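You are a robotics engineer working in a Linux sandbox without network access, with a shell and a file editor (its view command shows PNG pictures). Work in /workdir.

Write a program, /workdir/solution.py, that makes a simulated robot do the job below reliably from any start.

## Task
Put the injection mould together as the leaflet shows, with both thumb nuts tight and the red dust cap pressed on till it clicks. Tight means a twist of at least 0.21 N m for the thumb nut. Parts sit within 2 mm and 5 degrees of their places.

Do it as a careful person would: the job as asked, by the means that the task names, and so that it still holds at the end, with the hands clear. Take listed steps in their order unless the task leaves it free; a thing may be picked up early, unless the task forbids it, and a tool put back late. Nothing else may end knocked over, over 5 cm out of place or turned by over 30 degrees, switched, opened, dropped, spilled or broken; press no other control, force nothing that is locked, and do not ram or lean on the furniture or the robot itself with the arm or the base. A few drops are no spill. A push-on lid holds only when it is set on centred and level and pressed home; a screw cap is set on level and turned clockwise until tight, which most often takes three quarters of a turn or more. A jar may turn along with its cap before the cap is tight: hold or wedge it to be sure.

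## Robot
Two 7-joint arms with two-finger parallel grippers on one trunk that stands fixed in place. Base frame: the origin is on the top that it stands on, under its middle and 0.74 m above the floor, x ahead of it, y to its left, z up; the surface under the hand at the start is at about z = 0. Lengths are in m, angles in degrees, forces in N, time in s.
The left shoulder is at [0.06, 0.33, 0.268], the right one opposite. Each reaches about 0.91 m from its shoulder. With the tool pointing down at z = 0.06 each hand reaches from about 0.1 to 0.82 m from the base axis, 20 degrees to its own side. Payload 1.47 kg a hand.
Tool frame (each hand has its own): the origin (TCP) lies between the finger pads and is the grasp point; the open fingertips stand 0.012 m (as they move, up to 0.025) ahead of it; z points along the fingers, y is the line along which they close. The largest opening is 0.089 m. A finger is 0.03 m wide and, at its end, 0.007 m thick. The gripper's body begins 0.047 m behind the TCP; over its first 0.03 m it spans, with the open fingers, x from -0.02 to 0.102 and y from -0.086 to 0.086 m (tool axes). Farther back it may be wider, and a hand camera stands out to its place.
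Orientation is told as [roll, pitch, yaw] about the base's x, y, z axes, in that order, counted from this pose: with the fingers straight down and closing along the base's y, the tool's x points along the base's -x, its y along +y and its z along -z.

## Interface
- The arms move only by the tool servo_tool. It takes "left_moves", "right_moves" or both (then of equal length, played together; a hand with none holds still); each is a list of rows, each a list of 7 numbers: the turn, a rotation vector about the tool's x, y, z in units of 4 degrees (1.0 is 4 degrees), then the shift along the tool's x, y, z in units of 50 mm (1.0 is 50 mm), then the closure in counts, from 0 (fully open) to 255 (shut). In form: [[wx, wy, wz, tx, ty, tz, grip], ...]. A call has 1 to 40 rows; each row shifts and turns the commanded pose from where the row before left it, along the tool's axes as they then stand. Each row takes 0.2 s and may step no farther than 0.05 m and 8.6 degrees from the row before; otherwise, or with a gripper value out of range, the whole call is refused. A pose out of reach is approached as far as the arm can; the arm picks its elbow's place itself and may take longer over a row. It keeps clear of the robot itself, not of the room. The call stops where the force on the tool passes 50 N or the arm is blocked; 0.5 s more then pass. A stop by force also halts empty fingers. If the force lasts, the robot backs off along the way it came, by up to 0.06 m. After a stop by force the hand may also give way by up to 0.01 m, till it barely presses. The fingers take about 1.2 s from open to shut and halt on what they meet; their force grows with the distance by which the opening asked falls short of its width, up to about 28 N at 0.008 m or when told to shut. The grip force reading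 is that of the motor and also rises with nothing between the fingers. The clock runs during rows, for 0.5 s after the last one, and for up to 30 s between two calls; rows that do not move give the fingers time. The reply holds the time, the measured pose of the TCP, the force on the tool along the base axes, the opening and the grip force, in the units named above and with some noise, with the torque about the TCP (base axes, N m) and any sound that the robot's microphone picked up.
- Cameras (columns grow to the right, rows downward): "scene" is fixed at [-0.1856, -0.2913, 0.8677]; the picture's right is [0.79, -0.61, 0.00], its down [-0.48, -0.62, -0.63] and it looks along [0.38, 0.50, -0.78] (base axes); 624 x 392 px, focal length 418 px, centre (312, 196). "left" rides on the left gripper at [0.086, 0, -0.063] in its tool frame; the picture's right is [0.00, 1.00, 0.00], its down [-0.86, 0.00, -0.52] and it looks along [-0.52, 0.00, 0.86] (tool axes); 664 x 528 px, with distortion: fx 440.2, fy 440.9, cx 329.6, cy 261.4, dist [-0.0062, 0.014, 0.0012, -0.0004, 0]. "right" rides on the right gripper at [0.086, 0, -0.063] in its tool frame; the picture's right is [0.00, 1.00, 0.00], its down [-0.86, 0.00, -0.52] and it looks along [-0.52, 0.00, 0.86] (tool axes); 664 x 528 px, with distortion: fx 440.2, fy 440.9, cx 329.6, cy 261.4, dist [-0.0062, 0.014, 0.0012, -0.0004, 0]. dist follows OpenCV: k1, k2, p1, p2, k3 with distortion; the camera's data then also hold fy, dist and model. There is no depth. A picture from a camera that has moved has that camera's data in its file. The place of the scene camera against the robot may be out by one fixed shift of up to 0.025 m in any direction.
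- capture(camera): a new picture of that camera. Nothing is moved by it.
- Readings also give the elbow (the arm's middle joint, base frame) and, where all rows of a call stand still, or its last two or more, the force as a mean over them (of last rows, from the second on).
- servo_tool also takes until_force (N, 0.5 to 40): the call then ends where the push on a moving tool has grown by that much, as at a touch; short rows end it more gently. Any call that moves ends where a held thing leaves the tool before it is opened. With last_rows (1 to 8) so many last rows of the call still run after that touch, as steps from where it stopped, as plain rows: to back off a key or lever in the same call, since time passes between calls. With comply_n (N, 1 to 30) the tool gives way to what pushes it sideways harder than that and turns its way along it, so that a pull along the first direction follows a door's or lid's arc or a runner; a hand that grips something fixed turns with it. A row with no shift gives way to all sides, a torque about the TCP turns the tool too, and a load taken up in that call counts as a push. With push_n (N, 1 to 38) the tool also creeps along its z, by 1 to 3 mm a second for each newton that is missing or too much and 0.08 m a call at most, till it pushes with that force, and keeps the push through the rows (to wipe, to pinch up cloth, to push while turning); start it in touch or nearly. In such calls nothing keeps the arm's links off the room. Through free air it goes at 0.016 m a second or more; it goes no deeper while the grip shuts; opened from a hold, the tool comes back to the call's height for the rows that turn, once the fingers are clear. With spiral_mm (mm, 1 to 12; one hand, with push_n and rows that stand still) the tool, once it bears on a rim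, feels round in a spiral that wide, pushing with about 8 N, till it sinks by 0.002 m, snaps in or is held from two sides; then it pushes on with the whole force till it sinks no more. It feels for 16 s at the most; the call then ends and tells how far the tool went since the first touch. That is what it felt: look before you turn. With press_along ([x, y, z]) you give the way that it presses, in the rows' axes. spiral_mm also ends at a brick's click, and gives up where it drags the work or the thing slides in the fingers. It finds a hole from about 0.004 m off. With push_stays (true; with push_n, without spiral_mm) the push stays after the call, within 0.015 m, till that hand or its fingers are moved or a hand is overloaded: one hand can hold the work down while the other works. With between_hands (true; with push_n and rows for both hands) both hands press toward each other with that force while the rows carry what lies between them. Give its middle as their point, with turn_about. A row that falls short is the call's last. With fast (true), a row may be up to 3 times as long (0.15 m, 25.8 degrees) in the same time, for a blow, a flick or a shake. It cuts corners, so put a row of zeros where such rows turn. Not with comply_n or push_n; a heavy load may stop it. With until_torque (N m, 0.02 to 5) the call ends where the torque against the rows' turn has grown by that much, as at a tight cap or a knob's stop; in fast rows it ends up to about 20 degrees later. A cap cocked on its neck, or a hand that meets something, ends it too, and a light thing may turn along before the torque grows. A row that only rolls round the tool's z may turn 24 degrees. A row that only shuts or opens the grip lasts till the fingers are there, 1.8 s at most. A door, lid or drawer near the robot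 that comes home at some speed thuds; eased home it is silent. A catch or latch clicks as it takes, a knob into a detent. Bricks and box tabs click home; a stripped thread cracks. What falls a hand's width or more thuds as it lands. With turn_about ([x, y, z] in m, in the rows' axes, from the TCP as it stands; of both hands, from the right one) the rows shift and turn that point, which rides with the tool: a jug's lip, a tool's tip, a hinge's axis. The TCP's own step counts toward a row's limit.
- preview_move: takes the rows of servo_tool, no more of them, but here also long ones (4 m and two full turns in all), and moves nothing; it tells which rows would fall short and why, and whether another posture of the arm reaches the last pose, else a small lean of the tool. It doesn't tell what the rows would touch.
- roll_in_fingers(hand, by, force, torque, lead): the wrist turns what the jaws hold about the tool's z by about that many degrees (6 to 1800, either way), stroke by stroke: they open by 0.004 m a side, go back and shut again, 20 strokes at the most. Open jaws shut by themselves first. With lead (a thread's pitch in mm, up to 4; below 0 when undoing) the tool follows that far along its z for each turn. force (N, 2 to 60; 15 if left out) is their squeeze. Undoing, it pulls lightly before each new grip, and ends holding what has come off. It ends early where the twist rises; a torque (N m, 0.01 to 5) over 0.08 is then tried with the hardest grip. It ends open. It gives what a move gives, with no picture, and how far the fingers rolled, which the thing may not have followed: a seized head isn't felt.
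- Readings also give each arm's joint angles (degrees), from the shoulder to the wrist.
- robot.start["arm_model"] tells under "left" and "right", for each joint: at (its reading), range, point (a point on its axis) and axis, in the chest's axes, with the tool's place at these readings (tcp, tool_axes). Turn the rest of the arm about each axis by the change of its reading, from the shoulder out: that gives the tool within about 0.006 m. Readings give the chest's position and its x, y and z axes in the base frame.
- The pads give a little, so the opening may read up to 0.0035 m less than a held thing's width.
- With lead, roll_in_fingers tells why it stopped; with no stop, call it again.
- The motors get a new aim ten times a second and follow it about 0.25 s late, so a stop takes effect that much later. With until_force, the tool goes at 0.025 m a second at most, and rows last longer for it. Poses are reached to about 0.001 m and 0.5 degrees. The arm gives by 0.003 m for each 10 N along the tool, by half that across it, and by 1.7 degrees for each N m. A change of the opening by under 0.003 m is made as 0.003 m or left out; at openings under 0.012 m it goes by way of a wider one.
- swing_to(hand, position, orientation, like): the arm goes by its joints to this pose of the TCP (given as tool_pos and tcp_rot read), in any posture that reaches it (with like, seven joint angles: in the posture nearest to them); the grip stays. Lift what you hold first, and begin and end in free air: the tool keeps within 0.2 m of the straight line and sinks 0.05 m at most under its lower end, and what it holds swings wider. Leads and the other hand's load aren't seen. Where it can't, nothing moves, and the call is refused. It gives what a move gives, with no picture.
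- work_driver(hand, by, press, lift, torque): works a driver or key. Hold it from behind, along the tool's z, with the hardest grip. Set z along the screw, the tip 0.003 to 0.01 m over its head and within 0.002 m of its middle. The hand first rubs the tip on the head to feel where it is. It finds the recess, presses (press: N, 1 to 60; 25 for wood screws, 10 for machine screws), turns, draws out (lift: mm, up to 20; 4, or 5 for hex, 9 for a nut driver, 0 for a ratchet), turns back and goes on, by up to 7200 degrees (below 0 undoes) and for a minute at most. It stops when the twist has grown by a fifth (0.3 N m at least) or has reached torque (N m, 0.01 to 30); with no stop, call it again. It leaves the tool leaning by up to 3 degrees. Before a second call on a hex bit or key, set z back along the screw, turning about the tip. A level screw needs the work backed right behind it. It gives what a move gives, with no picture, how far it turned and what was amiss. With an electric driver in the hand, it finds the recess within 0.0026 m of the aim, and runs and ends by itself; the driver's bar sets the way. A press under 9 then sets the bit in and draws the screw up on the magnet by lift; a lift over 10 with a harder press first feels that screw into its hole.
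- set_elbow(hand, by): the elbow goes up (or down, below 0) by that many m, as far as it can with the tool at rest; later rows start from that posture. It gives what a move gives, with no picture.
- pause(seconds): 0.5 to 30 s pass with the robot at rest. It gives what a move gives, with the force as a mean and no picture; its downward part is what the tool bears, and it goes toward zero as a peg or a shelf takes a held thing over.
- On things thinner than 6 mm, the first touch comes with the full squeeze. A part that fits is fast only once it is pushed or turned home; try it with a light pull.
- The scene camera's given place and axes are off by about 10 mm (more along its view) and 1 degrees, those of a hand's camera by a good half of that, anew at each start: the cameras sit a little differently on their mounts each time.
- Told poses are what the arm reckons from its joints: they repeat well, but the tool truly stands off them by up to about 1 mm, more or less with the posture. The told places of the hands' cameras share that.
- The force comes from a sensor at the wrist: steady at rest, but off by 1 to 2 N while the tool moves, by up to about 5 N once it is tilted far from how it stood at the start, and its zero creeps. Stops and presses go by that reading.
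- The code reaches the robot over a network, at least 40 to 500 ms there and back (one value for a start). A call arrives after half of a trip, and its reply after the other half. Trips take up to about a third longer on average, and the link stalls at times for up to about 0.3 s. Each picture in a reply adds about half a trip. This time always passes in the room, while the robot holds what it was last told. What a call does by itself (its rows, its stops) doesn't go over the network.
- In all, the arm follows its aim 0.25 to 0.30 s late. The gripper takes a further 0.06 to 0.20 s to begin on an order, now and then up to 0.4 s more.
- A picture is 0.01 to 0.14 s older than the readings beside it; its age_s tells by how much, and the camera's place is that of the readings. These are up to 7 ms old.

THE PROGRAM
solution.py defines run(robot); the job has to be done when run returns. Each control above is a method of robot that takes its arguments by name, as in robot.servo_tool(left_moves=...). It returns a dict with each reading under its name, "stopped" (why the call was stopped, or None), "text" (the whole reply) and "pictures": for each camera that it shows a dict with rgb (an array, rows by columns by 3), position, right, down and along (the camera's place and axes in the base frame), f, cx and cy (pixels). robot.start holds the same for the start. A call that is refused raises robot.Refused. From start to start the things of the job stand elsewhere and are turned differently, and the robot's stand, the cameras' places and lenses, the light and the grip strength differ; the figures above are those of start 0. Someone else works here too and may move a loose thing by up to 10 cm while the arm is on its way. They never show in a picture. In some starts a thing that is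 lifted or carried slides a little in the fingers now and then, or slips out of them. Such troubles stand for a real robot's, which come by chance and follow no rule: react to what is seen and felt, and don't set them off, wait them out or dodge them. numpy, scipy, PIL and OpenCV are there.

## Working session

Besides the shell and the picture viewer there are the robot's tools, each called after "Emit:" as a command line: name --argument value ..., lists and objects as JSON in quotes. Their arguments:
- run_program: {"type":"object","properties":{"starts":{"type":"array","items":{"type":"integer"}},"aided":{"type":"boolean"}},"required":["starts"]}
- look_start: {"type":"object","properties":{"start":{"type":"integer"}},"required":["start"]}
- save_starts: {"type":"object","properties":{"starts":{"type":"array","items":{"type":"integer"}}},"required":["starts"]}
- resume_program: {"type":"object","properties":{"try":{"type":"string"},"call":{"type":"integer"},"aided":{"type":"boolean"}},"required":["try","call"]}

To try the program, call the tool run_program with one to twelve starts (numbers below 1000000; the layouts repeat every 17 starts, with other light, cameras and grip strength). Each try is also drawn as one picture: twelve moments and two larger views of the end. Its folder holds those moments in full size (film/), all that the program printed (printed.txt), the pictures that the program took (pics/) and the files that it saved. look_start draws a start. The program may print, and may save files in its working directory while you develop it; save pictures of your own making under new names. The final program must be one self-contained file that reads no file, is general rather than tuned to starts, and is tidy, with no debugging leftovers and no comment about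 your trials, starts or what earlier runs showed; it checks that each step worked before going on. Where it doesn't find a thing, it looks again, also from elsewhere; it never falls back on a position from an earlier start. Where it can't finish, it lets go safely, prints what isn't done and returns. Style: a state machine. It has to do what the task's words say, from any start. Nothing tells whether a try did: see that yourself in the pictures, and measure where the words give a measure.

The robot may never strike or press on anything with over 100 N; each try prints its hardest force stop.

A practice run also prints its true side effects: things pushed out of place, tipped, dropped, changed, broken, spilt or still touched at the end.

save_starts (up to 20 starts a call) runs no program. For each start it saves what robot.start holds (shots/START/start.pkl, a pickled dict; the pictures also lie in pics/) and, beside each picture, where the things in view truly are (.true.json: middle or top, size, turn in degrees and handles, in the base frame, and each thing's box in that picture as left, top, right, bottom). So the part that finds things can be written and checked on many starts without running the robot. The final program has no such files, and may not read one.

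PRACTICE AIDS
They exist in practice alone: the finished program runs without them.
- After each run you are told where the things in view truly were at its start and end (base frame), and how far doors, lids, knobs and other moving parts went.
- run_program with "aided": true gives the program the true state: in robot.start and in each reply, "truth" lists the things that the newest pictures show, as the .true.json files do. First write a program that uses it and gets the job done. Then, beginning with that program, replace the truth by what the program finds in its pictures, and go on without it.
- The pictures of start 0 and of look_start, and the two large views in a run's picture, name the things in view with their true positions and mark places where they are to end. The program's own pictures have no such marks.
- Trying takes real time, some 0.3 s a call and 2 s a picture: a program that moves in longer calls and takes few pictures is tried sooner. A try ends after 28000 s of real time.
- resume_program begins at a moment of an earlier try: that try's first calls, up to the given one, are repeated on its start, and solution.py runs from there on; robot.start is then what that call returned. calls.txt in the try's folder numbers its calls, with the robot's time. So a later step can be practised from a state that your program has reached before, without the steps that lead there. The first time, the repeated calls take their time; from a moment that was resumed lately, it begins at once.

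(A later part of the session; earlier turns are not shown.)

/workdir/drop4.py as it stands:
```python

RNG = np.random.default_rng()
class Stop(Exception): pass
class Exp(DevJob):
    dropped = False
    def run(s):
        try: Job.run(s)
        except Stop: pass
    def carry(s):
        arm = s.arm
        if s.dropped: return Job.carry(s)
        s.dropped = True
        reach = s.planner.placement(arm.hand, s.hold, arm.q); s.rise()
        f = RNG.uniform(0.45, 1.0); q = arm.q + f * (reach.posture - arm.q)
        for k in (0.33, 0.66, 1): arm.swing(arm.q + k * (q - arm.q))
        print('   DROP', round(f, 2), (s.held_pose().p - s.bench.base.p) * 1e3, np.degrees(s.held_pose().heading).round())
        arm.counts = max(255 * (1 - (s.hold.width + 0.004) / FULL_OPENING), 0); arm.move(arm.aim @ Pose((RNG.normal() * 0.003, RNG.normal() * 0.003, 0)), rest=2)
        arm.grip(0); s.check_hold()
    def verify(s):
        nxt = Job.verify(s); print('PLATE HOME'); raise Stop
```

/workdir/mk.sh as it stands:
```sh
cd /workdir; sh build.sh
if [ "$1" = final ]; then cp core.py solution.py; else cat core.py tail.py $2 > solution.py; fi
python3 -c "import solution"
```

```bash
cd /workdir && cat src/g_bench.py src/h_plan.py
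```

```text
# --------------------------------------------------------------------------
# What is known about the bench
# --------------------------------------------------------------------------
WORK_REACH, WORK_DEPTH = 0.65, 0.68
NEAREST_BACKDROP = 0.31
UNSEEN_MARGIN = 0.12
USUAL_CLUTTER = 0.095
FINGER_ROOM = 0.022
SEATED_WITHIN = 3.5 * MM


def least_evidence(kind):
    """Bright steel mirrors the bench, so a pillar's outline is fainter than the others."""
    return 0.42 if kind is PILLAR else 0.52 if kind.is_round else 0.62


class Bench:
    def __init__(self):
        self.base = None
        self.loose, self.refuted, self.fitted = [], [], {}
        self.bare = np.zeros(GROUND.shape[:2], bool)
        self.front = -0.1
        self.backdrop = Backdrop(GROUND[0, ::4, 1], foot=NEAREST_BACKDROP, wall=WORK_DEPTH - UNSEEN_MARGIN)

    @property
    def things(self):
        return [*self.loose, *self.fitted.values()]

    @property
    def clutter(self):
        """The height above which nothing on the bench is in the way."""
        return max([USUAL_CLUTTER] + [thing.top + 0.015 for thing in self.loose])

    def missing(self, kind):
        return kind.count - sum(thing.kind is kind for thing in self.things)

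    def is_home(self, seat):
        return seat in self.fitted and np.isclose(self.fitted[seat].pose.p[2], seat.home)

    def seat_part(self, seat, height):
        self.fitted[seat] = Thing(seat.kind, seat.pose(self.base, height))

    def forget(self, thing):
        self.loose = [other for other in self.loose if other is not thing]
        self.fitted = {seat: other for seat, other in self.fitted.items() if other is not thing}

    def solids(self, without=None):
        """Everything that stands on the bench, but for one thing."""
        solids = ROBOT_FEET + BASE.solids(self.base)
        for side in (-1, 1):
            stud, tab, nipple = (self.base @ Pose(np.array(place) * MM) for place in (
                (0, side * 83, 48), (0, side * 110, 5), (46, side * 64, 15)))
            solids += [Solid(stud, (0, 0, 0.018), 0.004), Solid(tab, (0.012, 0.011, 0.005)),
                       Solid(nipple, (0.011, 0.006, 0.006))]
        return solids + [solid for thing in self.things if thing is not without for solid in thing.solids]

    def over(self, tool, balls):
        """A tool pose raised, if need be, till all that it carries passes over the things on the bench."""
        lowest = (tool.outward(balls[:, :3])[:, 2] - balls[:, 3]).min()
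        return tool.raised(max(self.clutter + 0.01 - lowest, 0))

    def slabs(self):
        return [thing for thing in [Thing(BASE, self.base)] + self.things if not thing.kind.is_round]

    def level_under(self, thing):
        """The height of the flat top on which a thing would rest."""
        return max([0.0] + [slab.top for slab in self.slabs() if thing.kind.is_round
                            and slab.solids[0].distance(lifted(thing.middle, slab.middle[2])) < 0])

    def neighbours(self, things):
        """The other loose parts that lie close beside some things."""
        hulls = [thing.pose.outward(thing.kind.hull) for thing in things]
        return [other for other in self.loose if other not in things and other.kind not in (PILLAR_BLOCK, PIN_BLOCK)
                and any(gap_to(other.solids, hull, 0.0) < 0.9 * FINGER_ROOM for hull in hulls)]

    def free_spots(self):
        """Roomy spots on the bench that both hands reach with ease, the best first."""
        middle = lifted((self.base.p[0] + 0.04, 0), 0)
        spots = (square(0.3, 0.025) + middle).reshape(-1, 3)
        room = gap_to(self.solids() + [self.backdrop], spots[:, None], 0.0)
        to_robot = cdist(spots[:, :2], [solid.pose.p[:2] for solid in ROBOT_FEET]).min(1)
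        cost = np.linalg.norm(spots - middle, axis=1) + 6 * np.maximum(0.09 - room, 0)
        return spots[[i for i in cost.argsort() if room[i] > 0.045 and to_robot[i] > 0.22 and spots[i, 0] > 0.15]]

    def find_base(self, views):
        sights = [sight_base(guess, view) for guess in likely_poses(BASE, 0.0, views, GROUND)[:4]
                  for view in clear_views(BASE, guess, views, (), 0.7)]
        pose, score = max(sights, key=lambda pair: pair[1], default=(None, 0.0))
        if score > least_evidence(BASE):
            self.base = Pose(lifted(pose.p, 0), spin(2, wrap(pose.heading, np.pi)))

    def map_edges(self, views):
        """Find where the bare bench ends toward the robot and toward the back.
        Beyond its ends, more distance is kept from the wall, for what may stand out from it."""
        self.bare |= ndimage.binary_opening(colour_votes(views, "bench", GROUND)[0] > 0, np.ones((3, 3)))
        self.bare |= gap_to(self.solids(), GROUND[..., None, :], 0.0) < 0.012
        patches = ndimage.label(self.bare)[0]
        depth = GROUND[..., 0]
        bare = (patches == np.bincount(patches[self.bare]).argmax()) & (depth < WORK_DEPTH)
        wide = ndimage.maximum_filter(ndimage.minimum_filter(~bare, 37), 37)
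        foot = np.where(wide & (depth > NEAREST_BACKDROP), depth, WORK_DEPTH).min(0)
        on_bench = bare.mean(0) > 0.1
        wall = foot.max() - UNSEEN_MARGIN * ~on_bench
        foot = ndimage.minimum_filter1d(np.where(on_bench, foot, wall), 5)
        self.backdrop = Backdrop(GROUND[0, ::4, 1], foot[::4], wall[::4])
        self.front = GROUND[np.argmax(bare.mean(1) > 0.3), 0, 0]

    def has_room_for(self, thing, others):
        middle = thing.middle
        return (gap_to(others, middle[None], 0.0) > 0.003 and abs(middle[1] - self.base.p[1]) < WORK_REACH
                and middle[0] > self.front + 0.01
                and (not thing.kind.is_round or self.backdrop.distance(middle) > 0.008))

    def sightings(self, kind, tilt, level, views, ground):
        """Pairs of evidence and thing for a kind that rests at some tilt and height."""
        others = self.solids()
        sunk = PIN_SUNK if kind is PIN and np.isclose(level, PIN_BLOCK.height) and not tilt else 0.0
        things = [Thing(kind, guess) for guess in likely_poses(kind, tilt, views, ground + UP * (level - sunk))]
        things = (thing for thing in things
                  if abs(self.level_under(thing) - level) < MM and self.has_room_for(thing, others))
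        found = []
        for thing in islice(things, 50 if kind in (PIN, PILLAR) else 8):
            turns = [0.0]
            if np.sin(tilt) > 0.1 and kind not in (PIN, PILLAR):
                turns = HEADINGS[::3]
            guesses = [kind.resting(spin(2, turn) @ thing.pose.R, lifted(thing.middle, level - sunk)) for turn in turns]
            thing.pose, score = max((settle(kind, guess, views, others) for guess in guesses), key=lambda pair: pair[1])
            if kind in (PLATE, CAP) and not tilt and is_hollow_up(kind, thing.pose, views, others):
                thing.pose = kind.end_for_end(thing.pose)
            if len(clear_views(kind, thing.pose, views, others, 0.55)) > 1:
                found.append((score - 0.15 * sum(thing.is_like(other) for other in self.refuted), thing))
        return found

    def accept(self, found):
        """Add the best borne out of some sightings for as long as things of their kind are missing.
        An upright outline is the simplest and fits most easily, so the others get a head start."""
        for score, thing in sorted(found, key=lambda pair: -pair[0] - 0.08 * (pair[1].pose.tilt > 0.2)):
            if (self.missing(thing.kind) and score > least_evidence(thing.kind)
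                    and self.has_room_for(thing, self.solids())):
                self.loose.append(thing)

    def find_standing(self, kind, views):
        """Look for things where they normally stand: on the bench, and the pins in their block."""
        self.accept(self.sightings(kind, 0.0, PIN_BLOCK.height if kind is PIN else 0.0, views, GROUND))

    def find_anywhere(self, kind, views):
        """Look for things in every way that they can rest, on the bench and on what has a flat top."""
        grounds = [(0.0, GROUND)] + [(slab.top, square(0.12, CELL) + lifted(slab.middle, 0))
                                     for slab in self.slabs() if kind.is_round]
        self.accept([found for level, ground in grounds for tilt in kind.tilts
                     for found in self.sightings(kind, tilt, level, views, ground)])

    def find_in_seat(self, seat, views):
        """Look for a part in a seat; one that has not gone down into it counts as loose."""
        kind, others = seat.kind, self.solids()
        views = clear_views(kind, seat.pose(self.base, seat.home), views, others, 0.25)
        if not views:
            return
        guess = seat.pose(views[0].arm.base, seat.home)
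        pose, score = gauge_height(kind, guess, views, others, 2 * MM, seat.entry - seat.home + 2 * MM)
        if colour_share(kind, pose, views, others) < 0.2 or np.linalg.norm((pose.p - guess.p)[:2]) > SEATED_WITHIN:
            return
        if pose.p[2] < seat.rest + 5 * MM and score > 0.85 * least_evidence(kind):
            self.seat_part(seat, seat.rest)
        elif score > least_evidence(kind):
            self.loose.append(Thing(kind, pose))

    def refresh(self, thing, view):
        """Measure a thing again from close by, or forget it if it is not there."""
        pose, score = settle(thing.kind, thing.pose, [view], self.solids(thing), 8 * MM)
        if score > 0.8 * least_evidence(thing.kind):
            thing.pose = pose
        else:
            self.refuted.append(thing)
            self.forget(thing)

    def forget_gone(self, things, views, share):
        """Forget those of some things whose place is in sight by a given share and plainly empty."""
        for thing in things:
            others = self.solids(thing)
            near = [view for view in clear_views(thing.kind, thing.pose, views, others, share)
                    if np.linalg.norm(view.camera.p - thing.middle) < 0.4]
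            if near and settle(thing.kind, thing.pose, near, others, 3 * MM)[1] < 0.6 * least_evidence(thing.kind):
                self.forget(thing)
# --------------------------------------------------------------------------
# Choosing grasps and placements
# --------------------------------------------------------------------------
HANDS = ("left", "right")
CROSSWISE = np.radians([90, -90])
LEANS = np.radians([0, 12, -12, 20, -20, 26, 32, -28, -58, -64])
SKEWS = np.radians([0, 12, -12, 24, -24])
SPARE_WIDTH = 0.013
TIP_ROOM = 1.2 * MM
DETOUR_COST = 3.0


def turns_needed(tilt):
    """How many times a thing at some tilt has to be picked up and turned to make it stand upright."""
    return np.searchsorted(np.radians([40, 150]), tilt)


@dataclass(eq=False)
class Hold:
    """How a part is held: its pose in the tool's frame, the width between the jaws, the tool's lean
    for putting it down, and its seat, or None if it has to be put on the bench first."""
    kind: Kind
    pose: Pose
    width: float
    lean: float
    seat: Seat

    @property
    def tilt(self):
        """The part's tilt when it is put down."""
        return (Pose(R=tool_axes(0.0, self.lean)) @ self.pose).tilt

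    @property
    def balls(self):
        points = self.pose.outward(self.kind.hull[::len(self.kind.hull) // 40])
        return np.column_stack([points, np.full(len(points), 2 * MM)])


@dataclass(eq=False)
class Reach:
    """A tool pose for a hand, with the posture in free air from which it is reached, and how awkward it is."""
    hand: str
    tool: Pose
    posture: np.ndarray
    cost: float


def choose_hold(kind, pose, axes, level, seat=None, turn=0.0, aside=0.0):
    """The hold with given tool axes whose pads cover the part best while the fingertips stay clear of
    the level that it rests on, and of its seat or the bench once the tool has leaned by a further turn.
    The part may be asked to sit aside from the middle of the pads."""
    width, low, high = kind.grips[-1] if seat else max(kind.grips)
    in_tool = axes.T @ pose.R
    if abs(in_tool[1, 2]) > 0.5:
        width = kind.height
    reach, lean = tip_reach(width), np.arctan2(-axes[2, 0], -axes[2, 2]) + turn
    end_axes = tool_axes(0.0, lean)
    feet = square(0.05, MM).reshape(-1, 3)[:, (0, 2, 1)] + (0, -in_tool[1] @ kind.middle, reach)
    x, _, z = (feet[:, None] + np.linspace(low, high, 9)[:, None] * in_tool[:, 2]).T
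    depth = np.minimum.reduce([PAD_HALF_WIDTH - np.abs(x), reach - z, z - reach + PAD_LENGTH])
    cover = np.clip(depth, 0, 8 * MM).mean(0) - (2.0 if aside else 0.02) * np.abs(x.mean(0) - aside)
    corners = np.array([(PAD_HALF_WIDTH, 0, reach), (-PAD_HALF_WIDTH, 0, reach)]) - feet[:, None]
    end_level = kind.lowest(Pose(R=end_axes @ in_tool)) + (seat.tip if seat else TIP_ROOM)
    cover[(corners @ axes[2]).min(1) < level + TIP_ROOM - pose.p[2] - 1e-6] = 0
    cover[(corners @ end_axes[2]).min(1) < end_level - 1e-6] = 0
    return Hold(kind, Pose(feet[cover.argmax()], in_tool), width, lean, seat) if cover.max() > 0 else None


def upright_headings(kind, pose):
    return HEADINGS if kind.is_round else pose.heading + CROSSWISE


def manoeuvres(kind, pose, seat):
    """What can be done with a thing, each as the tool's headings and lean, the seat or None for the
    bench, and the turn on the way there."""
    axis = pose.R[:, 2]
    if pose.is_lying:
        along, righting = np.arctan2(axis[1], axis[0]), pose.tilt - kind.sway
        groups = [([along], [-righting]), ([along + np.pi], [righting])]
    else:
        groups = [(upright_headings(kind, pose), CROSSWISE if axis[2] < 0 else [])]
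    for (headings, turns), lean in product(groups, LEANS):
        options = [(None, turn) for turn in [*turns, 0.0]] + [(seat, 0.0)] * bool(axis[2] > 0.95)
        yield from ((headings, lean, *option) for option in options
                    if LEANS.min() - 0.02 < lean + option[1] < LEANS.max() + 0.02)


def ways_to_hold(thing, level, seat):
    """Ways (cost, hold, tool poses that give it) to bring a thing into its seat or to a better place."""
    kind = thing.kind
    ends = 2 if kind in EITHER_END_UP and turns_needed(thing.pose.tilt) else 1
    for pose in [thing.pose, kind.end_for_end(thing.pose)][:ends]:
        for headings, lean, *options in manoeuvres(kind, pose, seat):
            axes = tool_axes(headings, lean)
            hold = choose_hold(kind, pose, axes[0], level, *options)
            if hold:
                yield abs(lean) / np.radians(25), hold, [Pose(pose.p - R @ hold.pose.p, R) for R in axes]


def ways_to_free(thing, level):
    """Poorer ways, with the tool upright, to lift a thing out of a tight place: at the edge of the pads,
    by its upper half, from end to end, or such that the jaws straighten and centre it as they shut."""
    kind, pose = thing.kind, thing.pose
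    grips = [(pose.R, upright_headings(kind, pose))]
    if pose.is_lying:
        grips = [(spin(2, skew) @ pose.R, [pose.heading + skew + side]) for skew in SKEWS for side in (0, np.pi)]
        grips += [(spin(2, pose.heading) @ spin(1, np.pi / 2), [pose.heading + side]) for side in CROSSWISE]
    for (turn, headings), share, aside in product(grips, (0.0, 0.45), (0.0, 0.011, -0.011)):
        gripped, axes = kind.resting(turn, lifted(thing.middle, kind.lowest(pose))), tool_axes(headings)
        hold = choose_hold(kind, gripped, axes[0], level + share * kind.height, aside=aside)
        for off_centre in (0.0, 4.5 * MM, -4.5 * MM) if hold else ():
            tools = [Pose(gripped.p - R @ hold.pose.p + off_centre * R[:, 1], R) for R in axes]
            balls = gripper_balls(hold.width + SPARE_WIDTH)
            gap = gap_to(thing.solids, tools[0].outward(balls[:, :3]), balls[:, 3])
            if gap > MM:
                yield 4 * share + 30 * abs(aside) + 150 * max(SPARE_WIDTH / 2 - gap, 0), hold, tools


class Planner:
    def __init__(self, bench):
        self.bench = bench
        self.failed = []

    def reach(self, hand, poses, cost=0.0, start=None):
        """The way to the last of some tool poses from the first, in free air; None if there is none."""
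        posture, strain = best_posture(hand, poses, PARKED[OTHER[hand]], self.bench.backdrop, start)
        tool = poses[-1]
        cost += strain + 0.3 * np.linalg.norm(tool.p - SHOULDER[hand]) + 2 * sum(
            other.hand == hand and np.linalg.norm(other.tool.p - tool.p) < 0.03
            and np.trace(other.tool.R.T @ tool.R) > 2.6 for other in self.failed)
        return Reach(hand, tool, posture, cost) if np.isfinite(cost) else None

    def cheapest(self, options, start=None):
        """The best reach, with its tag, out of options (cost so far, hand, tool poses, tag)."""
        best = None, None
        for cost, hand, poses, tag in sorted(options, key=lambda option: option[0]):
            if not np.isfinite(cost) or best[0] and cost + 0.2 > best[0].cost:
                break
            reach = self.reach(hand, poses, cost, start)
            if reach and (not best[0] or reach.cost < best[0].cost):
                best = reach, tag
        return best

    def crowding(self, tool, width, solids, own=()):
        """A cost for how near the gripper comes to solids, be it open or shut to a width, and how near
        its body comes to the bench and to the part itself."""
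        balls = np.concatenate([gripper_balls(width), gripper_balls(width + SPARE_WIDTH)])
        centres, radii, body = tool.outward(balls[:, :3]), balls[:, 3], slice(-len(BODY_BALLS), None)
        gaps = np.array([*(gap_to([solid], centres, radii) for solid in solids
                           if np.linalg.norm(solid.pose.p - tool.p) < 0.35),
                         gap_to([self.bench.backdrop], centres, radii) - 4 * MM,
                         gap_to(own, centres[body], radii[body]), (centres[body, 2] - radii[body]).min()])
        return 150 * np.maximum(6 * MM - gaps, 0).sum() if gaps.min() > -2 * MM else np.inf

    def pick_ups(self, thing, hold, tools, cost=0.0):
        """For each hand that can, the best way to one of some tool poses round a thing."""
        balls, solids = gripper_balls(hold.width + SPARE_WIDTH), self.bench.solids(thing)
        ways = [(cost + self.crowding(tool, hold.width, solids, thing.solids),
                 [self.bench.over(tool @ Pose(-0.04 * UP), balls), tool]) for tool in tools]
        reaches = (self.cheapest((cost, hand, poses, None) for cost, poses in ways)[0] for hand in HANDS)
        return [reach for reach in reaches if reach]

    def can_be_righted(self, thing):
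        """Whether a thing on the bench stands upright or can be brought a turn nearer to that."""
        needed = turns_needed(thing.pose.tilt)
        return not needed or any(self.pick_ups(thing, hold, tools) for _, hold, tools in ways_to_hold(thing, 0.0, None)
                                 if turns_needed(hold.tilt) < needed)

    def placement(self, hand, hold, start):
        """The best way for a hand, from a posture, to bring what it holds to its seat or a free spot."""
        bench, kind, solids = self.bench, hold.kind, self.bench.solids()
        spots = [hold.seat.pose(bench.base, hold.seat.rest).p] if hold.seat else bench.free_spots()[:40:4]
        headings = CROSSWISE if hold.seat and not kind.is_round else HEADINGS[::1 if hold.seat else 2]
        for spot in spots:
            options = []
            for heading in headings:
                axes = tool_axes(bench.base.heading + heading, hold.lean)
                part = kind.resting(axes @ hold.pose.R, spot)
                if hold.seat or gap_to(solids + [bench.backdrop], part.outward(kind.hull), 0.0) > FINGER_ROOM:
                    tool = part @ hold.pose.inverse()
                    over = bench.over(tool, np.concatenate([gripper_balls(hold.width), hold.balls]))
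                    cost = self.crowding(tool, hold.width, solids, kind.solids(part))
                    options.append((cost + 0.1 * abs(np.cos(heading)), hand, [over, tool], part))
            best, part = self.cheapest(options, start)
            while best and not self.can_be_righted(Thing(kind, part)):
                options = [option for option in options if option[-1] is not part]
                best, part = self.cheapest(options, start)
            if best:
                return best
        return None

    def grasp(self, things, seat):
        """The best way to get one of some things toward a seat, or a neighbour out of its way:
        the reach, the thing and the hold."""
        options = []
        for thing in things + self.bench.neighbours(things):
            level, is_wanted = self.bench.level_under(thing), thing in things
            ways = [*ways_to_hold(thing, level, seat if is_wanted else None), *ways_to_free(thing, level)]
            for cost, hold, tools in ways:
                detours = 0 if hold.seat else (1 if is_wanted else 5) + 2 * turns_needed(hold.tilt)
                options.append((cost + DETOUR_COST * detours, thing, hold, tools))
        best = None, None
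        for cost, thing, hold, tools in sorted(options, key=lambda option: option[0]):
            if best[0] and cost + 0.6 > best[0].cost:
                break
            for reach in self.pick_ups(thing, hold, tools, cost):
                placement = self.placement(reach.hand, hold, reach.posture)
                if placement:
                    reach.cost += 0.5 * placement.cost
                    if not best[0] or reach.cost < best[0].cost:
                        best = reach, thing, hold
        return best if best[0] else None
```

```bash
cd /workdir && cat src/i_job.py; cat tail.py
```

```text
# --------------------------------------------------------------------------
# The state machine
# --------------------------------------------------------------------------
MOST_SETBACKS = 24
TOUCH, SNAG = 8.0, 20.0
NUT_TORQUE, NUT_PITCH = 0.3, 1.25
CAP_FORCES = (14.0, 24.0, 34.0)


class State(Enum):
    CHOOSE = auto()
    SURVEY = auto()
    CALIBRATE = auto()
    TAKE_STOCK = auto()
    SEARCH = auto()
    APPROACH = auto()
    GRASP = auto()
    CARRY = auto()
    INSERT = auto()
    SET_DOWN = auto()
    VERIFY = auto()
    TIGHTEN = auto()
    PRESS = auto()
    INSPECT = auto()
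    RECOVER = auto()
    FINISH = auto()
    DONE = auto()


def station(point, heading):
    return Pose(point, tool_axes(np.radians(heading)))


def sweep_along():
    """Stations from which each hand sees its side of the bench, looking one way and then the other."""
    return [((hand,), station((0.33, side * y, 0.28), side * heading))
            for hand, side in zip(HANDS, (1, -1))
            for y, heading in ((0.6, 90), (0.36, 90), (0.12, 90), (-0.05, -90), (0.2, -90), (0.45, -90))]


def sweep_across(middle):
    """Stations from which each hand sees its side of the bench from the back and from the front."""
    return [((hand,), station((x, middle + side * y, 0.22), heading))
            for hand, side in zip(HANDS, (1, -1)) for x, heading, ys in ((0.3, 0, (1, 2, 3)), (0.34, 180, (3, 2, 1)))
            for y in 0.18 * np.array(ys) - 0.1]


def stations_round(point, height, headings):
    """Stations from which a hand's camera has a point near the middle of its picture."""
    return [(HANDS, station(lifted(point + (0.5 * height - 0.055) * spin(2, np.radians(heading))[:, 0], height),
                            heading)) for heading in headings]


class Job:
    """Each state is the method of the same name, which returns the next state."""

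    def __init__(self, robot):
        self.robot = robot
        self.heard = []
        self.arms = {hand: Arm(robot, hand, self.heard) for hand in HANDS}
        self.arm = self.arms["left"]
        self.bench = Bench()
        self.planner = Planner(self.bench)
        self.seats = leaflet_order()
        self.seat = self.thing = self.reach = self.hold = None
        self.is_holding = False
        self.views, self.searches = [], []
        self.setbacks = Counter()
        self.begun, self.searched_for, self.inspected = set(), set(), set()

    def run(self):
        state = State.CHOOSE
        while state is not State.DONE:
            try:
                state = getattr(self, state.name.lower())()
            except (Setback, self.robot.Refused) as trouble:
                print(f"{state.name.lower()}: {trouble}")
                self.setbacks[self.seat] += 1
                if state is State.FINISH:
                    break
                state = State.RECOVER if self.setbacks[self.seat] <= MOST_SETBACKS else State.FINISH
        undone = [seat.kind.name for seat in self.seats if not self.bench.is_home(seat)]
        print(f"Not done: {', '.join(undone)}." if undone else "The mould is assembled.")

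    # Steps that several states share

    def load(self):
        return self.hold.balls if self.is_holding else np.zeros((0, 4))

    def move(self, *goals, **options):
        if not self.arm.move(*goals, **options):
            raise Setback(self.arm.stopped)

    def rise(self):
        arm = self.arm
        over = self.bench.over(arm.aim, np.concatenate([gripper_balls(arm.opening), self.load()]))
        if over.p[2] > arm.aim.p[2] + 2 * MM:
            self.move(over, until_force=SNAG)

    def travel(self, hand, posture):
        """Swing a hand to a posture, with the other one out of the way."""
        other = self.arms[OTHER[hand]]
        self.rise()
        for arm, goal in ((other, PARKED[other.hand]), (self.arms[hand], posture)):
            if goal is not PARKED[arm.hand] or np.abs(arm.q - goal).max() > 0.3:
                self.arm = arm
                path = plan_swing(arm.hand, arm.q, goal, self.arms[OTHER[arm.hand]].q, self.bench, self.load())
                if path is None or not all(arm.swing(q) for q in path):
                    raise Setback("no clear way" if path is None else arm.stopped)
        self.arm = self.arms[hand]

    def go_over(self, reach, depth=0.0):
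        """Swing to the start of a reach and make sure that the arm can follow it down and back."""
        self.planner.failed.append(reach)
        self.travel(reach.hand, reach.posture)
        low = reach.tool.raised(-depth)
        if not self.arm.can_follow(low, low.raised(self.arm.aim.p[2] - low.p[2])):
            raise Setback("the arm cannot follow the way down")
        self.planner.failed.remove(reach)

    def look_from(self, stations):
        """Views from those stations (hands, tool pose) that one of their hands can reach."""
        views = []
        for hands, tool in stations:
            cost = self.planner.crowding(tool, FULL_OPENING, ())
            reach = self.planner.cheapest((cost + 0.15 * (hand != self.arm.hand), hand, [tool], None)
                                          for hand in hands)[0]
            if reach:
                try:
                    self.travel(reach.hand, reach.posture)
                except self.robot.Refused:
                    continue
                if self.arm.opening < 0.08:
                    self.arm.grip(FULL_OPENING)
                views.append(self.arm.look())
        return views

    def plan_search(self, near=None):
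        """Line up rounds of stations: round a point, then over the whole bench."""
        self.views = []
        self.searches = [sweep_along(), sweep_across(self.bench.base.p[1])]
        if near is not None:
            self.searches.insert(0, stations_round(near, 0.22, (90, 0, -90, 180)))

    def check_hold(self):
        if not -4 * MM < self.arm.opening - self.hold.width < 2.5 * MM:
            self.let_go()
            self.plan_search(self.arm.pose.p)
            raise Setback(f"the {self.hold.kind.name} is not in the fingers")

    def held_pose(self):
        return self.arm.pose @ self.hold.pose

    def let_go(self):
        self.arm.grip(max(self.arm.opening, self.hold.width) + SPARE_WIDTH)
        self.is_holding = False

    # The states

    def choose(self):
        """Decide what comes next in the leaflet's order."""
        bench = self.bench
        if bench.base is None:
            return State.SURVEY
        if any(arm.base is None for arm in self.arms.values()):
            return State.CALIBRATE
        self.seat = seat = next((seat for seat in self.seats if not bench.is_home(seat)), None)
        if self.searches and any(bench.missing(kind) for kind in SLABS + ROUND_PARTS):
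            return State.SEARCH
        if (seat is None or seat.kind is PLATE) and not self.inspected.issuperset(bench.fitted):
            return State.INSPECT
        if seat is None:
            return State.FINISH
        if seat in bench.fitted:
            return State.TIGHTEN if seat.kind is NUT else State.PRESS
        things = [thing for thing in bench.loose if thing.kind is seat.kind]
        if not things and seat not in self.searched_for:
            self.searched_for.add(seat)
            self.plan_search()
            return State.SEARCH
        place = seat.pose(bench.base, 0).p
        in_the_way = [thing for thing in things if np.linalg.norm((thing.middle - place)[:2]) < 0.025]
        plan = self.planner.grasp(in_the_way or things, seat)
        if plan is None:
            print(f"No {seat.kind.name} is {'within reach' if things else 'to be found'}.")
            return State.FINISH
        self.reach, self.thing, self.hold = plan
        return State.APPROACH

    def survey(self):
        """Look over the bench and find the mould's base."""
        self.travel("right", PARKED["right"])
        for stations in (sweep_along(), sweep_across(0.0)):
            self.views += self.look_from(stations)
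            for arm in self.arms.values():
                tones = [view.usual_tone() for view in self.views if view.arm is arm]
                if not tones:
                    raise Setback(f"the {arm.hand} hand reaches no place to look from")
                arm.bench_tone = np.median(tones, axis=0)
            self.bench.find_base(self.views)
            if self.bench.base is not None:
                return State.CALIBRATE
        print("The mould's base is not to be found.")
        return State.FINISH

    def calibrate(self):
        """Find how each camera sits on its hand from pictures of the base."""
        base = self.bench.base
        for arm in (self.arm, self.arms[OTHER[self.arm.hand]]):
            self.views += self.look_from(
                ((arm.hand,), station(base.outward((0, y, z)), heading)) for y, z, heading in (
                    (0.05, 0.15, 90), (0.12, 0.24, 90), (0, 0.15, 0), (-0.05, 0.15, -90), (-0.12, 0.24, -90),
                    (0, 0.15, 180)))
            views = [view for view in self.views if view.arm is arm and support(BASE, base, view)[1, 0] > 0.6
                     and np.linalg.norm(view.camera.p - base.p) < 0.45]
            sights = [(view, pose) for view in views for pose, score in [sight_base(base, view)]
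                      if score > least_evidence(BASE)]
            mount, found, miss = find_mount(*zip(*sights)) if len(sights) >= 3 else (None, None, np.inf)
            if miss > 1.0:
                self.bench.base, self.views = None, []
                raise Setback(f"the {arm.hand} camera's pictures of the base do not agree")
            arm.mount, arm.base = mount, found
            self.bench.base = found
        return State.TAKE_STOCK

    def take_stock(self):
        """Find the parts in the pictures taken so far."""
        for view in self.views:
            view.mount_camera()
        for kind in SLABS:
            self.bench.find_standing(kind, self.views)
        self.bench.map_edges(self.views)
        for kind in ROUND_PARTS:
            self.bench.find_standing(kind, self.views)
        self.searches = [sweep_across(self.bench.base.p[1])]
        return State.CHOOSE

    def search(self):
        """Look for whatever is missing from the next round of stations."""
        bench = self.bench
        self.views += self.look_from(self.searches.pop(0))
        bench.map_edges(self.views)
        bench.forget_gone(bench.loose, self.views, 0.7)
        for seat in self.seats:
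            if seat in self.begun and seat not in bench.fitted and bench.missing(seat.kind):
                bench.find_in_seat(seat, self.views)
        for kind in SLABS + ROUND_PARTS:
            if bench.missing(kind):
                bench.find_anywhere(kind, self.views)
        return State.CHOOSE

    def approach(self):
        """Hover over the chosen part and make sure that it and its neighbours are where they were."""
        bench, thing, before = self.bench, self.thing, Thing(self.thing.kind, self.thing.pose)
        self.go_over(self.reach)
        self.arm.grip(self.hold.width + SPARE_WIDTH)
        view = self.arm.look()
        near = [other for other in bench.loose if np.linalg.norm(other.middle - thing.middle) < 0.17]
        bench.refresh(thing, view)
        bench.forget_gone([other for other in near if other is not thing], [view], 0.7)
        for other in near:
            if other not in bench.loose:
                self.plan_search(other.middle)
                self.views.append(view)
                raise Setback(f"the {other.kind.name} is no longer where it was")
        change = thing.pose @ before.pose.inverse()
        if np.linalg.norm(thing.middle - before.middle) > 6 * MM or np.trace(change.R) < 2.96:
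            raise Setback(f"the {thing.kind.name} has shifted")
        self.reach.tool = change @ self.reach.tool
        return State.GRASP

    def grasp(self):
        """Go down round the part, shut the fingers and see how it sits between them."""
        arm, hold, tool = self.arm, self.hold, self.reach.tool
        self.bench.forget(self.thing)
        self.planner.failed.append(self.reach)
        if not arm.move(tool, until_force=TOUCH) and np.linalg.norm(arm.pose.p - tool.p) > 3 * MM:
            self.plan_search(tool.p)
            raise Setback(f"something is in the way of the {hold.kind.name}")
        arm.grip(0.0)
        view = arm.look()
        self.check_hold()
        self.planner.failed.remove(self.reach)
        self.is_holding = True
        self.begun.add(self.seat)
        expected = tool @ hold.pose
        pose, score = settle(hold.kind, expected, [view], self.bench.solids(), 2 * MM)
        hold.pose = arm.pose.inverse() @ (pose if score > 0.25 else expected)
        return State.CARRY

    def carry(self):
        """Bring the part just over its seat or a free spot, and see whether it has slid in the fingers."""
        arm, hold = self.arm, self.hold
        self.reach = self.planner.placement(arm.hand, hold, arm.q)
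        if self.reach is None:
            hold.seat = None
            self.rise()
            raise Setback(f"no way to put the {hold.kind.name} down")
        self.go_over(self.reach, 4 * MM)
        self.check_hold()
        sunk = hold.seat.entry - hold.seat.rest if hold.seat else 0.0
        arm.move(self.reach.tool.raised(sunk + 0.015), until_force=TOUCH)
        view = arm.look()
        self.check_hold()
        pose, score = gauge_height(hold.kind, self.held_pose(), [view], self.bench.solids(), 0.014, 0.003)
        if score > 0.3:
            hold.pose = arm.pose.inverse() @ pose
        return State.INSERT if hold.seat else State.SET_DOWN

    def insert(self):
        """Lower the part into its seat, feeling for the way in if it bears on a rim."""
        arm, hold, seat = self.arm, self.hold, self.hold.seat
        part = self.reach.tool @ hold.pose
        twist = 0.0 if hold.kind.is_round else wrap(arm.base.heading - part.heading, np.pi)
        over = Pose(seat.pose(arm.base, seat.entry + 4 * MM).p, spin(2, twist) @ part.R) @ hold.pose.inverse()
        self.heard.clear()
        arm.move(over, over.raised(seat.rest - seat.entry - 8 * MM), step=3 * MM, until_force=TOUCH)
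        for feels_left in (2, 1, 0):
            self.check_hold()
            if self.held_pose().p[2] < seat.rest + SEATED_WITHIN:
                self.let_go()
                return State.VERIFY
            if feels_left:
                arm.move(arm.aim, rest=8, push_n=10, spiral_mm=3, press_along=(-arm.aim.R[2]).tolist())
        self.planner.failed.append(self.reach)
        raise Setback(f"the {hold.kind.name} does not go in")

    def set_down(self):
        """Put the part on the bench, to take it again in a better way."""
        arm, kind = self.arm, self.hold.kind
        arm.move(arm.aim.raised(-kind.lowest(self.held_pose()) - 4 * MM), step=2 * MM, until_force=3.0)
        self.check_hold()
        if kind.is_round:
            self.plan_search(self.held_pose().outward(kind.middle))
        else:
            self.bench.loose.append(Thing(kind, self.held_pose()))
        self.let_go()
        self.setbacks[self.seat] += 1
        return State.RECOVER if self.setbacks[self.seat] <= MOST_SETBACKS else State.FINISH

    def verify(self):
        """Draw the open hand back and see the part in its seat."""
        seat = self.seat
        self.move(self.reach.tool.raised(seat.entry - seat.rest + 0.03))
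        view = self.arm.look()
        self.bench.find_in_seat(seat, [view])
        if seat not in self.bench.fitted:
            self.plan_search(seat.pose(self.bench.base, 0).p)
            raise Setback(f"the {seat.kind.name} is not in its seat")
        return State.CHOOSE

    def reach_seated(self, tip_height, opening):
        """Bring the hand with the most room to turn over the current seat, upright and ready to put its
        fingertips at a height."""
        point = self.seat.pose(self.bench.base, tip_height + tip_reach(opening)).p
        tools = [Pose(point, tool_axes(heading)) for heading in HEADINGS[::3]]
        options = []
        for hand in HANDS:
            reaches = [self.planner.reach(hand, [self.bench.over(tool, gripper_balls(opening)), tool])
                       for tool in tools]
            costs = [reach.cost if reach else 10.0 for reach in reaches]
            options.append((np.mean(costs) + 0.15 * (hand != self.arm.hand), reaches[np.argmin(costs)]))
        reach = min(options, key=lambda option: option[0])[1]
        if reach is None:
            raise Setback(f"no hand reaches the {self.seat.kind.name}")
        self.go_over(reach)
        self.arm.grip(opening)
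        return reach.tool.shifted(self.arm.base.p - self.bench.base.p)

    def tighten(self):
        """Turn a nut down its stud till it takes the torque, and see that it then lies on the plate."""
        seat, nut = self.seat, self.bench.fitted[self.seat]
        width, head, _ = NUT.grips[-1]
        is_tight = False
        for _ in range(8):
            tool = self.reach_seated(seat.home + head, width + SPARE_WIDTH)
            self.move(tool.raised(0.035))
            pose, score = gauge_height(NUT, seat.pose(self.arm.base, seat.home), [self.arm.look()],
                                       self.bench.solids(nut), 3 * MM, seat.entry - seat.home)
            if score < least_evidence(NUT):
                self.bench.forget(nut)
                self.plan_search(tool.p)
                raise Setback("the nut is not on its stud")
            gap = max(pose.p[2] - seat.home, 0)
            if is_tight and gap < SEATED_WITHIN:
                self.bench.seat_part(seat, seat.home)
                return State.CHOOSE
            self.move(tool.raised(gap), until_force=TOUCH)
            self.arm.roll(by=1800, force=20, torque=NUT_TORQUE, lead=NUT_PITCH)
            is_tight = "rose to the torque" in self.arm.text
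        raise Setback("the nut does not get tight")

    def press(self):
        """Press on the cap with shut fingers, harder each time, till it has clicked."""
        seat = self.seat
        tool = self.reach_seated(seat.home + CAP.height, 0.0)
        self.move(tool.raised(0.008), until_force=TOUCH)
        for force in CAP_FORCES:
            self.arm.move(tool.raised(-0.015), step=1.5 * MM, until_force=force)
            self.arm.wait()
            if any("snap" in sound for sound in self.heard):
                self.bench.seat_part(seat, seat.home)
                return State.CHOOSE
        self.bench.forget(self.bench.fitted[seat])
        self.plan_search(tool.p)
        raise Setback("the cap does not click")

    def inspect(self):
        """See from both ends that what has been fitted is still in place, before covering or leaving it."""
        bench = self.bench
        views = self.look_from(stations_round(bench.base.p, 0.18, (90, -90)))
        seats = [seat for seat in bench.fitted if seat not in self.inspected]
        bench.forget_gone([bench.fitted[seat] for seat in seats], views, 0.35)
        for seat in seats:
            if seat not in bench.fitted:
                self.plan_search(bench.base.p)
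                raise Setback(f"the {seat.kind.name} is no longer in its seat")
        self.inspected.update(seats)
        return State.CHOOSE

    def recover(self):
        """Get the hand clear after a setback, and go on with what it still holds."""
        self.arm.wait()
        if self.is_holding:
            self.check_hold()
            if self.setbacks[self.seat] % 4 == 0:
                self.hold.seat = None
            return State.CARRY
        self.rise()
        return State.CHOOSE

    def finish(self):
        """Put down what is still held, and take both hands away."""
        if self.is_holding:
            self.arm.move(self.arm.aim.raised(-self.hold.kind.lowest(self.held_pose()) - 4 * MM), until_force=3.0)
            self.let_go()
        self.travel(self.arm.hand, PARKED[self.arm.hand])
        return State.DONE


def run(robot):
    Job(robot).run()


# ---- development only: logging and recording ----
import sys, pickle, time, traceback, os
np.set_printoptions(suppress=True, precision=1, linewidth=200)
KINDS = {k.name: k for k in (*SLABS, *ROUND_PARTS)}
class Spy:
    def __init__(s, robot): s.r = robot; s.start = robot.start; s.Refused = robot.Refused; s.n = 0; s.t = 0; s.truth = None; s.job = None
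    def __getattr__(s, n):
        def f(**kw):
            s.n += 1
            try: r = getattr(s.r, n)(**kw)
            except s.Refused as e: print('   REFUSED', s.n, n, str(e)[:200]); raise
            s.t = r.get('time_s', s.t); s.last = r
            if n == 'capture':
                a = s.job.arms[kw['camera']]; s.truth = r.get('truth')
                s.job.recs.append(dict({k: v for k, v in r['pictures'][a.hand].items() if k != 'rgb'}, call=s.n, hand=a.hand, p=a.pose.p, R=a.pose.R, q=a.q, opening=a.opening, truth=s.truth, tag=s.job.tag))
            if r.get('heard'): print('   HEARD', s.n, n, r['heard'])
            if n == 'preview_move' and 'fall short' in r['text']: print('   PREVIEW', r['text'][:250].replace('\n', ' '))
            opts = {k: v for k, v in kw.items() if k in ('push_n', 'until_force', 'by')}
            if r.get('stopped') or 'push_n' in kw or n == 'roll_in_fingers':
                h = s.job.arm.hand; j = s.job
                print('   call', s.n, n, opts, (r.get('stopped') or '')[:75], 'tcp', (np.array(r[h + '_tool_pos']) - (j.arm.base.p if j.arm.base else 0)) * 1e3, 'F', r[h + '_contact_force'],
                      [l[:110] for l in r['text'].split('chest axes')[-1].split('\n')[1:] if not l.startswith('stopped') and 'truth' not in l])
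            return r
        return f
def desc(r):
    R = r.tool.R; return f"{r.hand} hd {np.degrees(np.arctan2(R[0,1],-R[1,1])):.0f} lean {np.degrees(np.arctan2(-R[2,0],-R[2,2])):.0f} c {r.cost:.2f}"
def pack(t): return t.kind.name, t.pose.p, t.pose.R
_gauge, _settle = gauge_height, settle
def gauge_height(kind, pose, views, *a):
    p, s = _gauge(kind, pose, views, *a); print('   gauge', kind.name, len(views), (p.p - pose.p) * 1e3, '%.2f' % s); return p, s
class DevJob(Job):
    def __init__(s, robot):
        super().__init__(robot); robot.job = s; s.recs = []; s.snaps = []; s.tag = ''
        for st in State:
            if st is not State.DONE: setattr(s, st.name.lower(), s.logged(st, getattr(s, st.name.lower())))
    def snap(s, st):
        b = s.bench
        s.snaps.append(dict(state=st.name, call=s.robot.n, rec=len(s.recs), seat=s.seats.index(s.seat) if s.seat else None, hand=s.arm.hand, loose=[pack(t) for t in b.loose],
            fitted={s.seats.index(k): pack(t) for k, t in b.fitted.items()}, base=b.base and (b.base.p, b.base.R), front=b.front, bare=np.packbits(b.bare), backdrop=dict(b.backdrop.__dict__),
            arms={h: dict(mount=(a.mount.p, a.mount.R), base=a.base and (a.base.p, a.base.R), bench_tone=a.bench_tone, counts=a.counts) for h, a in s.arms.items()}))
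    def vs_truth(s, kind, middle):
        ts = [t for t in s.robot.truth or [] if t['name'] == kind.name]
        if not ts: return ''
        t = min(ts, key=lambda t: np.linalg.norm(t['centre'] - middle)); return f" | truth-est {(t['centre'] - middle) * 1e3} tilt {t['tilt']}"
    def logged(s, st, f):
        def g():
            s.tag = st.name.lower() + ' ' + (s.seat.kind.name if s.seat else ''); s.snap(st); t0 = time.process_time(); before = list(s.bench.loose)
            if st is not State.CHOOSE: print(f'{s.robot.n} {s.robot.t:.0f}s pic{len(s.recs)} {st.name}')
            nxt = f()
            if st is State.CHOOSE and nxt is State.APPROACH: print(f'== {s.seat.kind.name} {s.thing.middle * 1e3} tilt {np.degrees(s.thing.pose.tilt):.0f} {desc(s.reach)} {"" if s.hold.seat else "SHIFT"} cpu {time.process_time() - t0:.0f}')
            if st is State.CALIBRATE: print('  ', [(a.base.p[:2] * 1e3, np.degrees(a.base.heading).round(2), (a.mount.p - CAMERA_MOUNT.p) * 1e3) for a in s.arms.values()])
            if st in (State.TAKE_STOCK, State.SEARCH): print('   new', ' '.join(f'{t.kind.name}{t.middle * 1e3}/{np.degrees(t.pose.tilt):.0f}' for t in s.bench.loose if t not in before), 'gone', [t.kind.name for t in before if t not in s.bench.loose], 'missing', [k for k in KINDS if s.bench.missing(KINDS[k])], f'cpu {time.process_time() - t0:.0f}')
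            if st is State.APPROACH and s.robot.truth: print('  ', s.vs_truth(s.thing.kind, s.thing.middle))
            if st in (State.GRASP, State.CARRY): print('   held', s.hold.pose.p * 1e3, 'open %.1f' % (s.arm.opening * 1e3), desc(s.reach), s.vs_truth(s.hold.kind, s.held_pose().outward(s.hold.kind.middle)))
            if st is State.VERIFY and s.robot.truth: print('  ', s.vs_truth(s.seat.kind, s.bench.fitted[s.seat].middle))
            return nxt
        return g
def run(robot, Class=None):
    real = sys.stdout; sys.stdout = open('log.txt', 'w', buffering=1); job = (Class or DevJob)(Spy(robot))
    try: job.run()
    except Exception: traceback.print_exc(file=sys.stdout); raise
    finally:
        pickle.dump(dict(recs=job.recs, snaps=job.snaps, base=job.bench.base and job.bench.base.p), open('data.pkl', 'wb'))
        sys.stdout = real; print(open('log.txt').read().strip().split('\n')[-1], 'setbacks', sum(job.setbacks.values()))
```

```bash
cd /workdir && python3 mkres.py 021_start37 406 drop4.py && ls runs | tail -8
```

```text
resume at call 406
021_start46
021_start47
022_start44
023_start44
024_start44
025_start44
026_start44
027_start44
```

Emit:
resume_program --try "021_start37" --call 406 --aided true

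```text
start 37: the program ran to its end; ended at 1076 s after 153 calls; force stops 0; side effects: none; picture: runs/028_start37/film.png
truly, at the start (base frame, m): guide pillar middle [0.201, 0.322, 0.021], turned -137.0 degrees; guide pillar middle [0.458, 0.184, 0.021], turned 35.0 degrees; guide pillar middle [0.408, 0.089, 0.021], turned -91.0 degrees; guide pillar middle [0.44, 0.141, 0.021], turned 103.0 degrees; core insert middle [0.123, 0.239, 0.016], turned 20.0 degrees; core pin middle [0.265, -0.319, 0.027], turned -82.0 degrees; core insert middle [0.406, 0.205, 0.016], turned -96.0 degrees; core pin middle [0.271, -0.363, 0.027], turned -82.0 degrees; cavity plate middle [0.368, -0.092, 0.01], turned -86.0 degrees; sprue bush middle [0.338, -0.4, 0.02], turned 70.0 degrees; locating ring middle [0.173, -0.367, 0.005], turned -124.0 degrees; dust cap middle [0.455, -0.18, 0.006], turned 27.0 degrees; thumb nut middle [0.46, 0.07, 0.009], turned -129.0 degrees; thumb nut middle [0.375, -0.293, 0.009], turned -141.0 degrees; mould leaflet middle [0.609, -0.034, 0.133], turned -89.0 degrees; pillar block middle [0.26, 0.205, 0.008], turned -90.0 degrees
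truly, at the end (base frame, m): guide pillar middle [0.264, -0.136, 0.033], turned -107.0 degrees; guide pillar middle [0.296, -0.024, 0.033], turned 50.0 degrees; guide pillar middle [0.296, -0.136, 0.033], turned -169.0 degrees; guide pillar middle [0.264, -0.024, 0.033], turned 117.0 degrees; core insert middle [0.28, -0.107, 0.028], turned 113.0 degrees; core pin middle [0.28, -0.053, 0.034], turned 9.0 degrees; core insert middle [0.28, -0.053, 0.028], turned -123.0 degrees; core pin middle [0.28, -0.107, 0.034], turned -34.0 degrees; cavity plate middle [0.28, -0.08, 0.04], turned 90.0 degrees; sprue bush middle [0.338, -0.4, 0.02], turned 70.0 degrees; locating ring middle [0.173, -0.367, 0.005], turned -124.0 degrees; dust cap middle [0.455, -0.18, 0.006], turned 27.0 degrees; thumb nut middle [0.375, -0.293, 0.009], turned -141.0 degrees; pin block middle [0.272, -0.367, 0.008], turned -82.0 degrees; pillar block middle [0.26, 0.205, 0.008], turned -90.0 degrees; mould leaflet middle [0.609, -0.034, 0.133], turned -89.0 degrees
PLATE HOME setbacks 3
```

```bash
cd /workdir && cut -c1-220 runs/028_start37/log.txt; python3 mkres.py 021_start39 356 drop4.py
```

```text
406 0s pic0 INSPECT
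== cavity plate [367.5 -93.5  10. ] tilt 0 right hd 94 lean -0 c 1.28  cpu 0
412 782s pic2 APPROACH
    | truth-est [-0.1  0.1  0. ] tilt 0
417 790s pic3 GRASP
   held [ 0.   0.4 24.3] open 57.9 right hd 94 lean -0 c 1.28  | truth-est [-0.5  0.1 -0. ] tilt 0
421 800s pic4 CARRY
   DROP 0.58 [ 36.4  -2.1 108. ] 2.0
carry: the cavity plate is not in the fingers
428 814s pic4 RECOVER
429 816s pic4 SEARCH
   gauge cavity plate 4 [-0.2 -0.5  3. ] 0.30
   new cavity plate[421.8 -71.8  10. ]/180 gone [] missing [] cpu 4
== cavity plate [421.8 -71.8  10. ] tilt 180 left hd -96 lean 26 c 10.88 SHIFT cpu 0
442 838s pic8 APPROACH
    | truth-est [0.5 1.7 0. ] tilt 180
458 873s pic9 GRASP
   held [ 3.6 -0.1  6.5] open 57.9 left hd -96 lean 26 c 10.88  | truth-est [0.3 2.3 0. ] tilt 180
462 883s pic10 CARRY
   gauge cavity plate 1 [ 0.3  0.2 -0.6] 0.51
   held [3.2 0.  7. ] open 57.9 left hd 60 lean -64 c 1.11  | truth-est [-0.2 -0.1 -0.3] tilt 90
473 905s pic11 SET_DOWN
   call 474 servo_tool {'until_force': 3.0} stopped in row 10 (left hand): the force on the tool changed by as much as  tcp [131.8  16.2 101.1] F [3.1, -0.3, -4.6] []
475 910s pic11 RECOVER
== cavity plate [420.6 -49.6 100.9] tilt 90 right hd 59 lean 32 c 6.03 SHIFT cpu 1
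477 918s pic11 APPROACH
    | truth-est [-0.1 -0.4 -0.9] tilt 90
492 948s pic12 GRASP
   held [-16.7  -0.6  21.1] open 57.9 right hd 60 lean 32 c 6.03  | truth-est [ 0.1 -0.7 -0.9] tilt 90
496 959s pic13 CARRY
   gauge cavity plate 1 [-0.2 -0.9 -0.5] 0.84
   held [-16.6  -0.3  22.1] open 57.9 right hd -90 lean -58 c 1.77  | truth-est [ 0.6 -0.5  0.4] tilt 1
516 992s pic14 SET_DOWN
   call 517 servo_tool {'until_force': 3.0} stopped in row 9 (right hand): the force on the tool changed by as much as  tcp [114.8 113.9  26. ] F [-0.2, 0.3, -4.9] []
518 997s pic14 RECOVER
== cavity plate [394.8  24.2  10.2] tilt 3 left hd 90 lean -0 c 0.65  cpu 0
520 1003s pic14 APPROACH
    | truth-est [-0.1  1.2 -0.2] tilt 0
541 1042s pic15 GRASP
   held [ 0.1  0.5 24. ] open 57.9 left hd 90 lean -0 c 0.65  | truth-est [ 0.2  1.3 -0.2] tilt 0
545 1052s pic16 CARRY
   gauge cavity plate 1 [-0.  -0.2 -0.5] 0.70
   held [-0.1  0.5 24.5] open 57.9 left hd 90 lean -0 c 0.71  | truth-est [0.9 1.1 0.3] tilt 0
554 1066s pic17 INSERT
   call 555 servo_tool {'until_force': 8.0} stopped in row 19 (left hand): the force on the tool changed by as much as  tcp [-0.2 -0.3 54.5] F [0.0, 0.4, -4.8] []
556 1073s pic17 VERIFY
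   gauge cavity plate 1 [ 0.1 -0.7  0.1] 0.80
PLATE HOME
resume at call 356
```

Emit:
resume_program --try "021_start39" --call 356 --aided true

```text
start 39: the program ran to its end; ended at 856 s after 140 calls; force stops 0; side effects: none; picture: runs/029_start39/film.png
truly, at the start (base frame, m): guide pillar middle [0.168, 0.249, 0.021], turned 83.0 degrees; guide pillar middle [0.392, 0.272, 0.021], turned 135.0 degrees; guide pillar middle [0.276, 0.451, 0.021], turned 160.0 degrees; core insert middle [0.183, 0.093, 0.016], turned 3.0 degrees; core insert middle [0.118, 0.136, 0.016], turned -10.0 degrees; cavity plate middle [0.389, -0.062, 0.01], turned 86.0 degrees; sprue bush middle [0.266, -0.187, 0.02], turned 16.0 degrees; locating ring middle [0.432, 0.173, 0.005], turned -33.0 degrees; dust cap middle [0.275, -0.251, 0.006], turned -50.0 degrees; thumb nut middle [0.455, -0.365, 0.009], turned -21.0 degrees; thumb nut middle [0.4, -0.243, 0.009], turned -45.0 degrees; mould leaflet middle [0.595, -0.105, 0.133], turned -94.0 degrees; pillar block middle [0.26, 0.305, 0.008], turned -90.0 degrees; pin block middle [0.15, -0.123, 0.008], turned -88.0 degrees
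truly, at the end (base frame, m): guide pillar middle [0.264, -0.036, 0.033], turned 38.0 degrees; guide pillar middle [0.296, 0.076, 0.033], turned 46.0 degrees; guide pillar middle [0.264, 0.076, 0.033], turned 22.0 degrees; guide pillar middle [0.296, -0.036, 0.033], turned 58.0 degrees; core insert middle [0.28, 0.047, 0.028], turned -27.0 degrees; core pin middle [0.28, 0.047, 0.034], turned -43.0 degrees; core insert middle [0.28, -0.006, 0.028], turned -6.0 degrees; core pin middle [0.28, -0.007, 0.034], turned -48.0 degrees; cavity plate middle [0.28, 0.02, 0.04], turned -90.0 degrees; sprue bush middle [0.266, -0.187, 0.02], turned 16.0 degrees; dust cap middle [0.275, -0.251, 0.006], turned -50.0 degrees; thumb nut middle [0.455, -0.365, 0.009], turned -21.0 degrees; thumb nut middle [0.4, -0.243, 0.009], turned -45.0 degrees; pin block middle [0.15, -0.123, 0.008], turned -88.0 degrees; pillar block middle [0.26, 0.305, 0.008], turned -90.0 degrees; mould leaflet middle [0.595, -0.105, 0.133], turned -94.0 degrees
PLATE HOME setbacks 3
```

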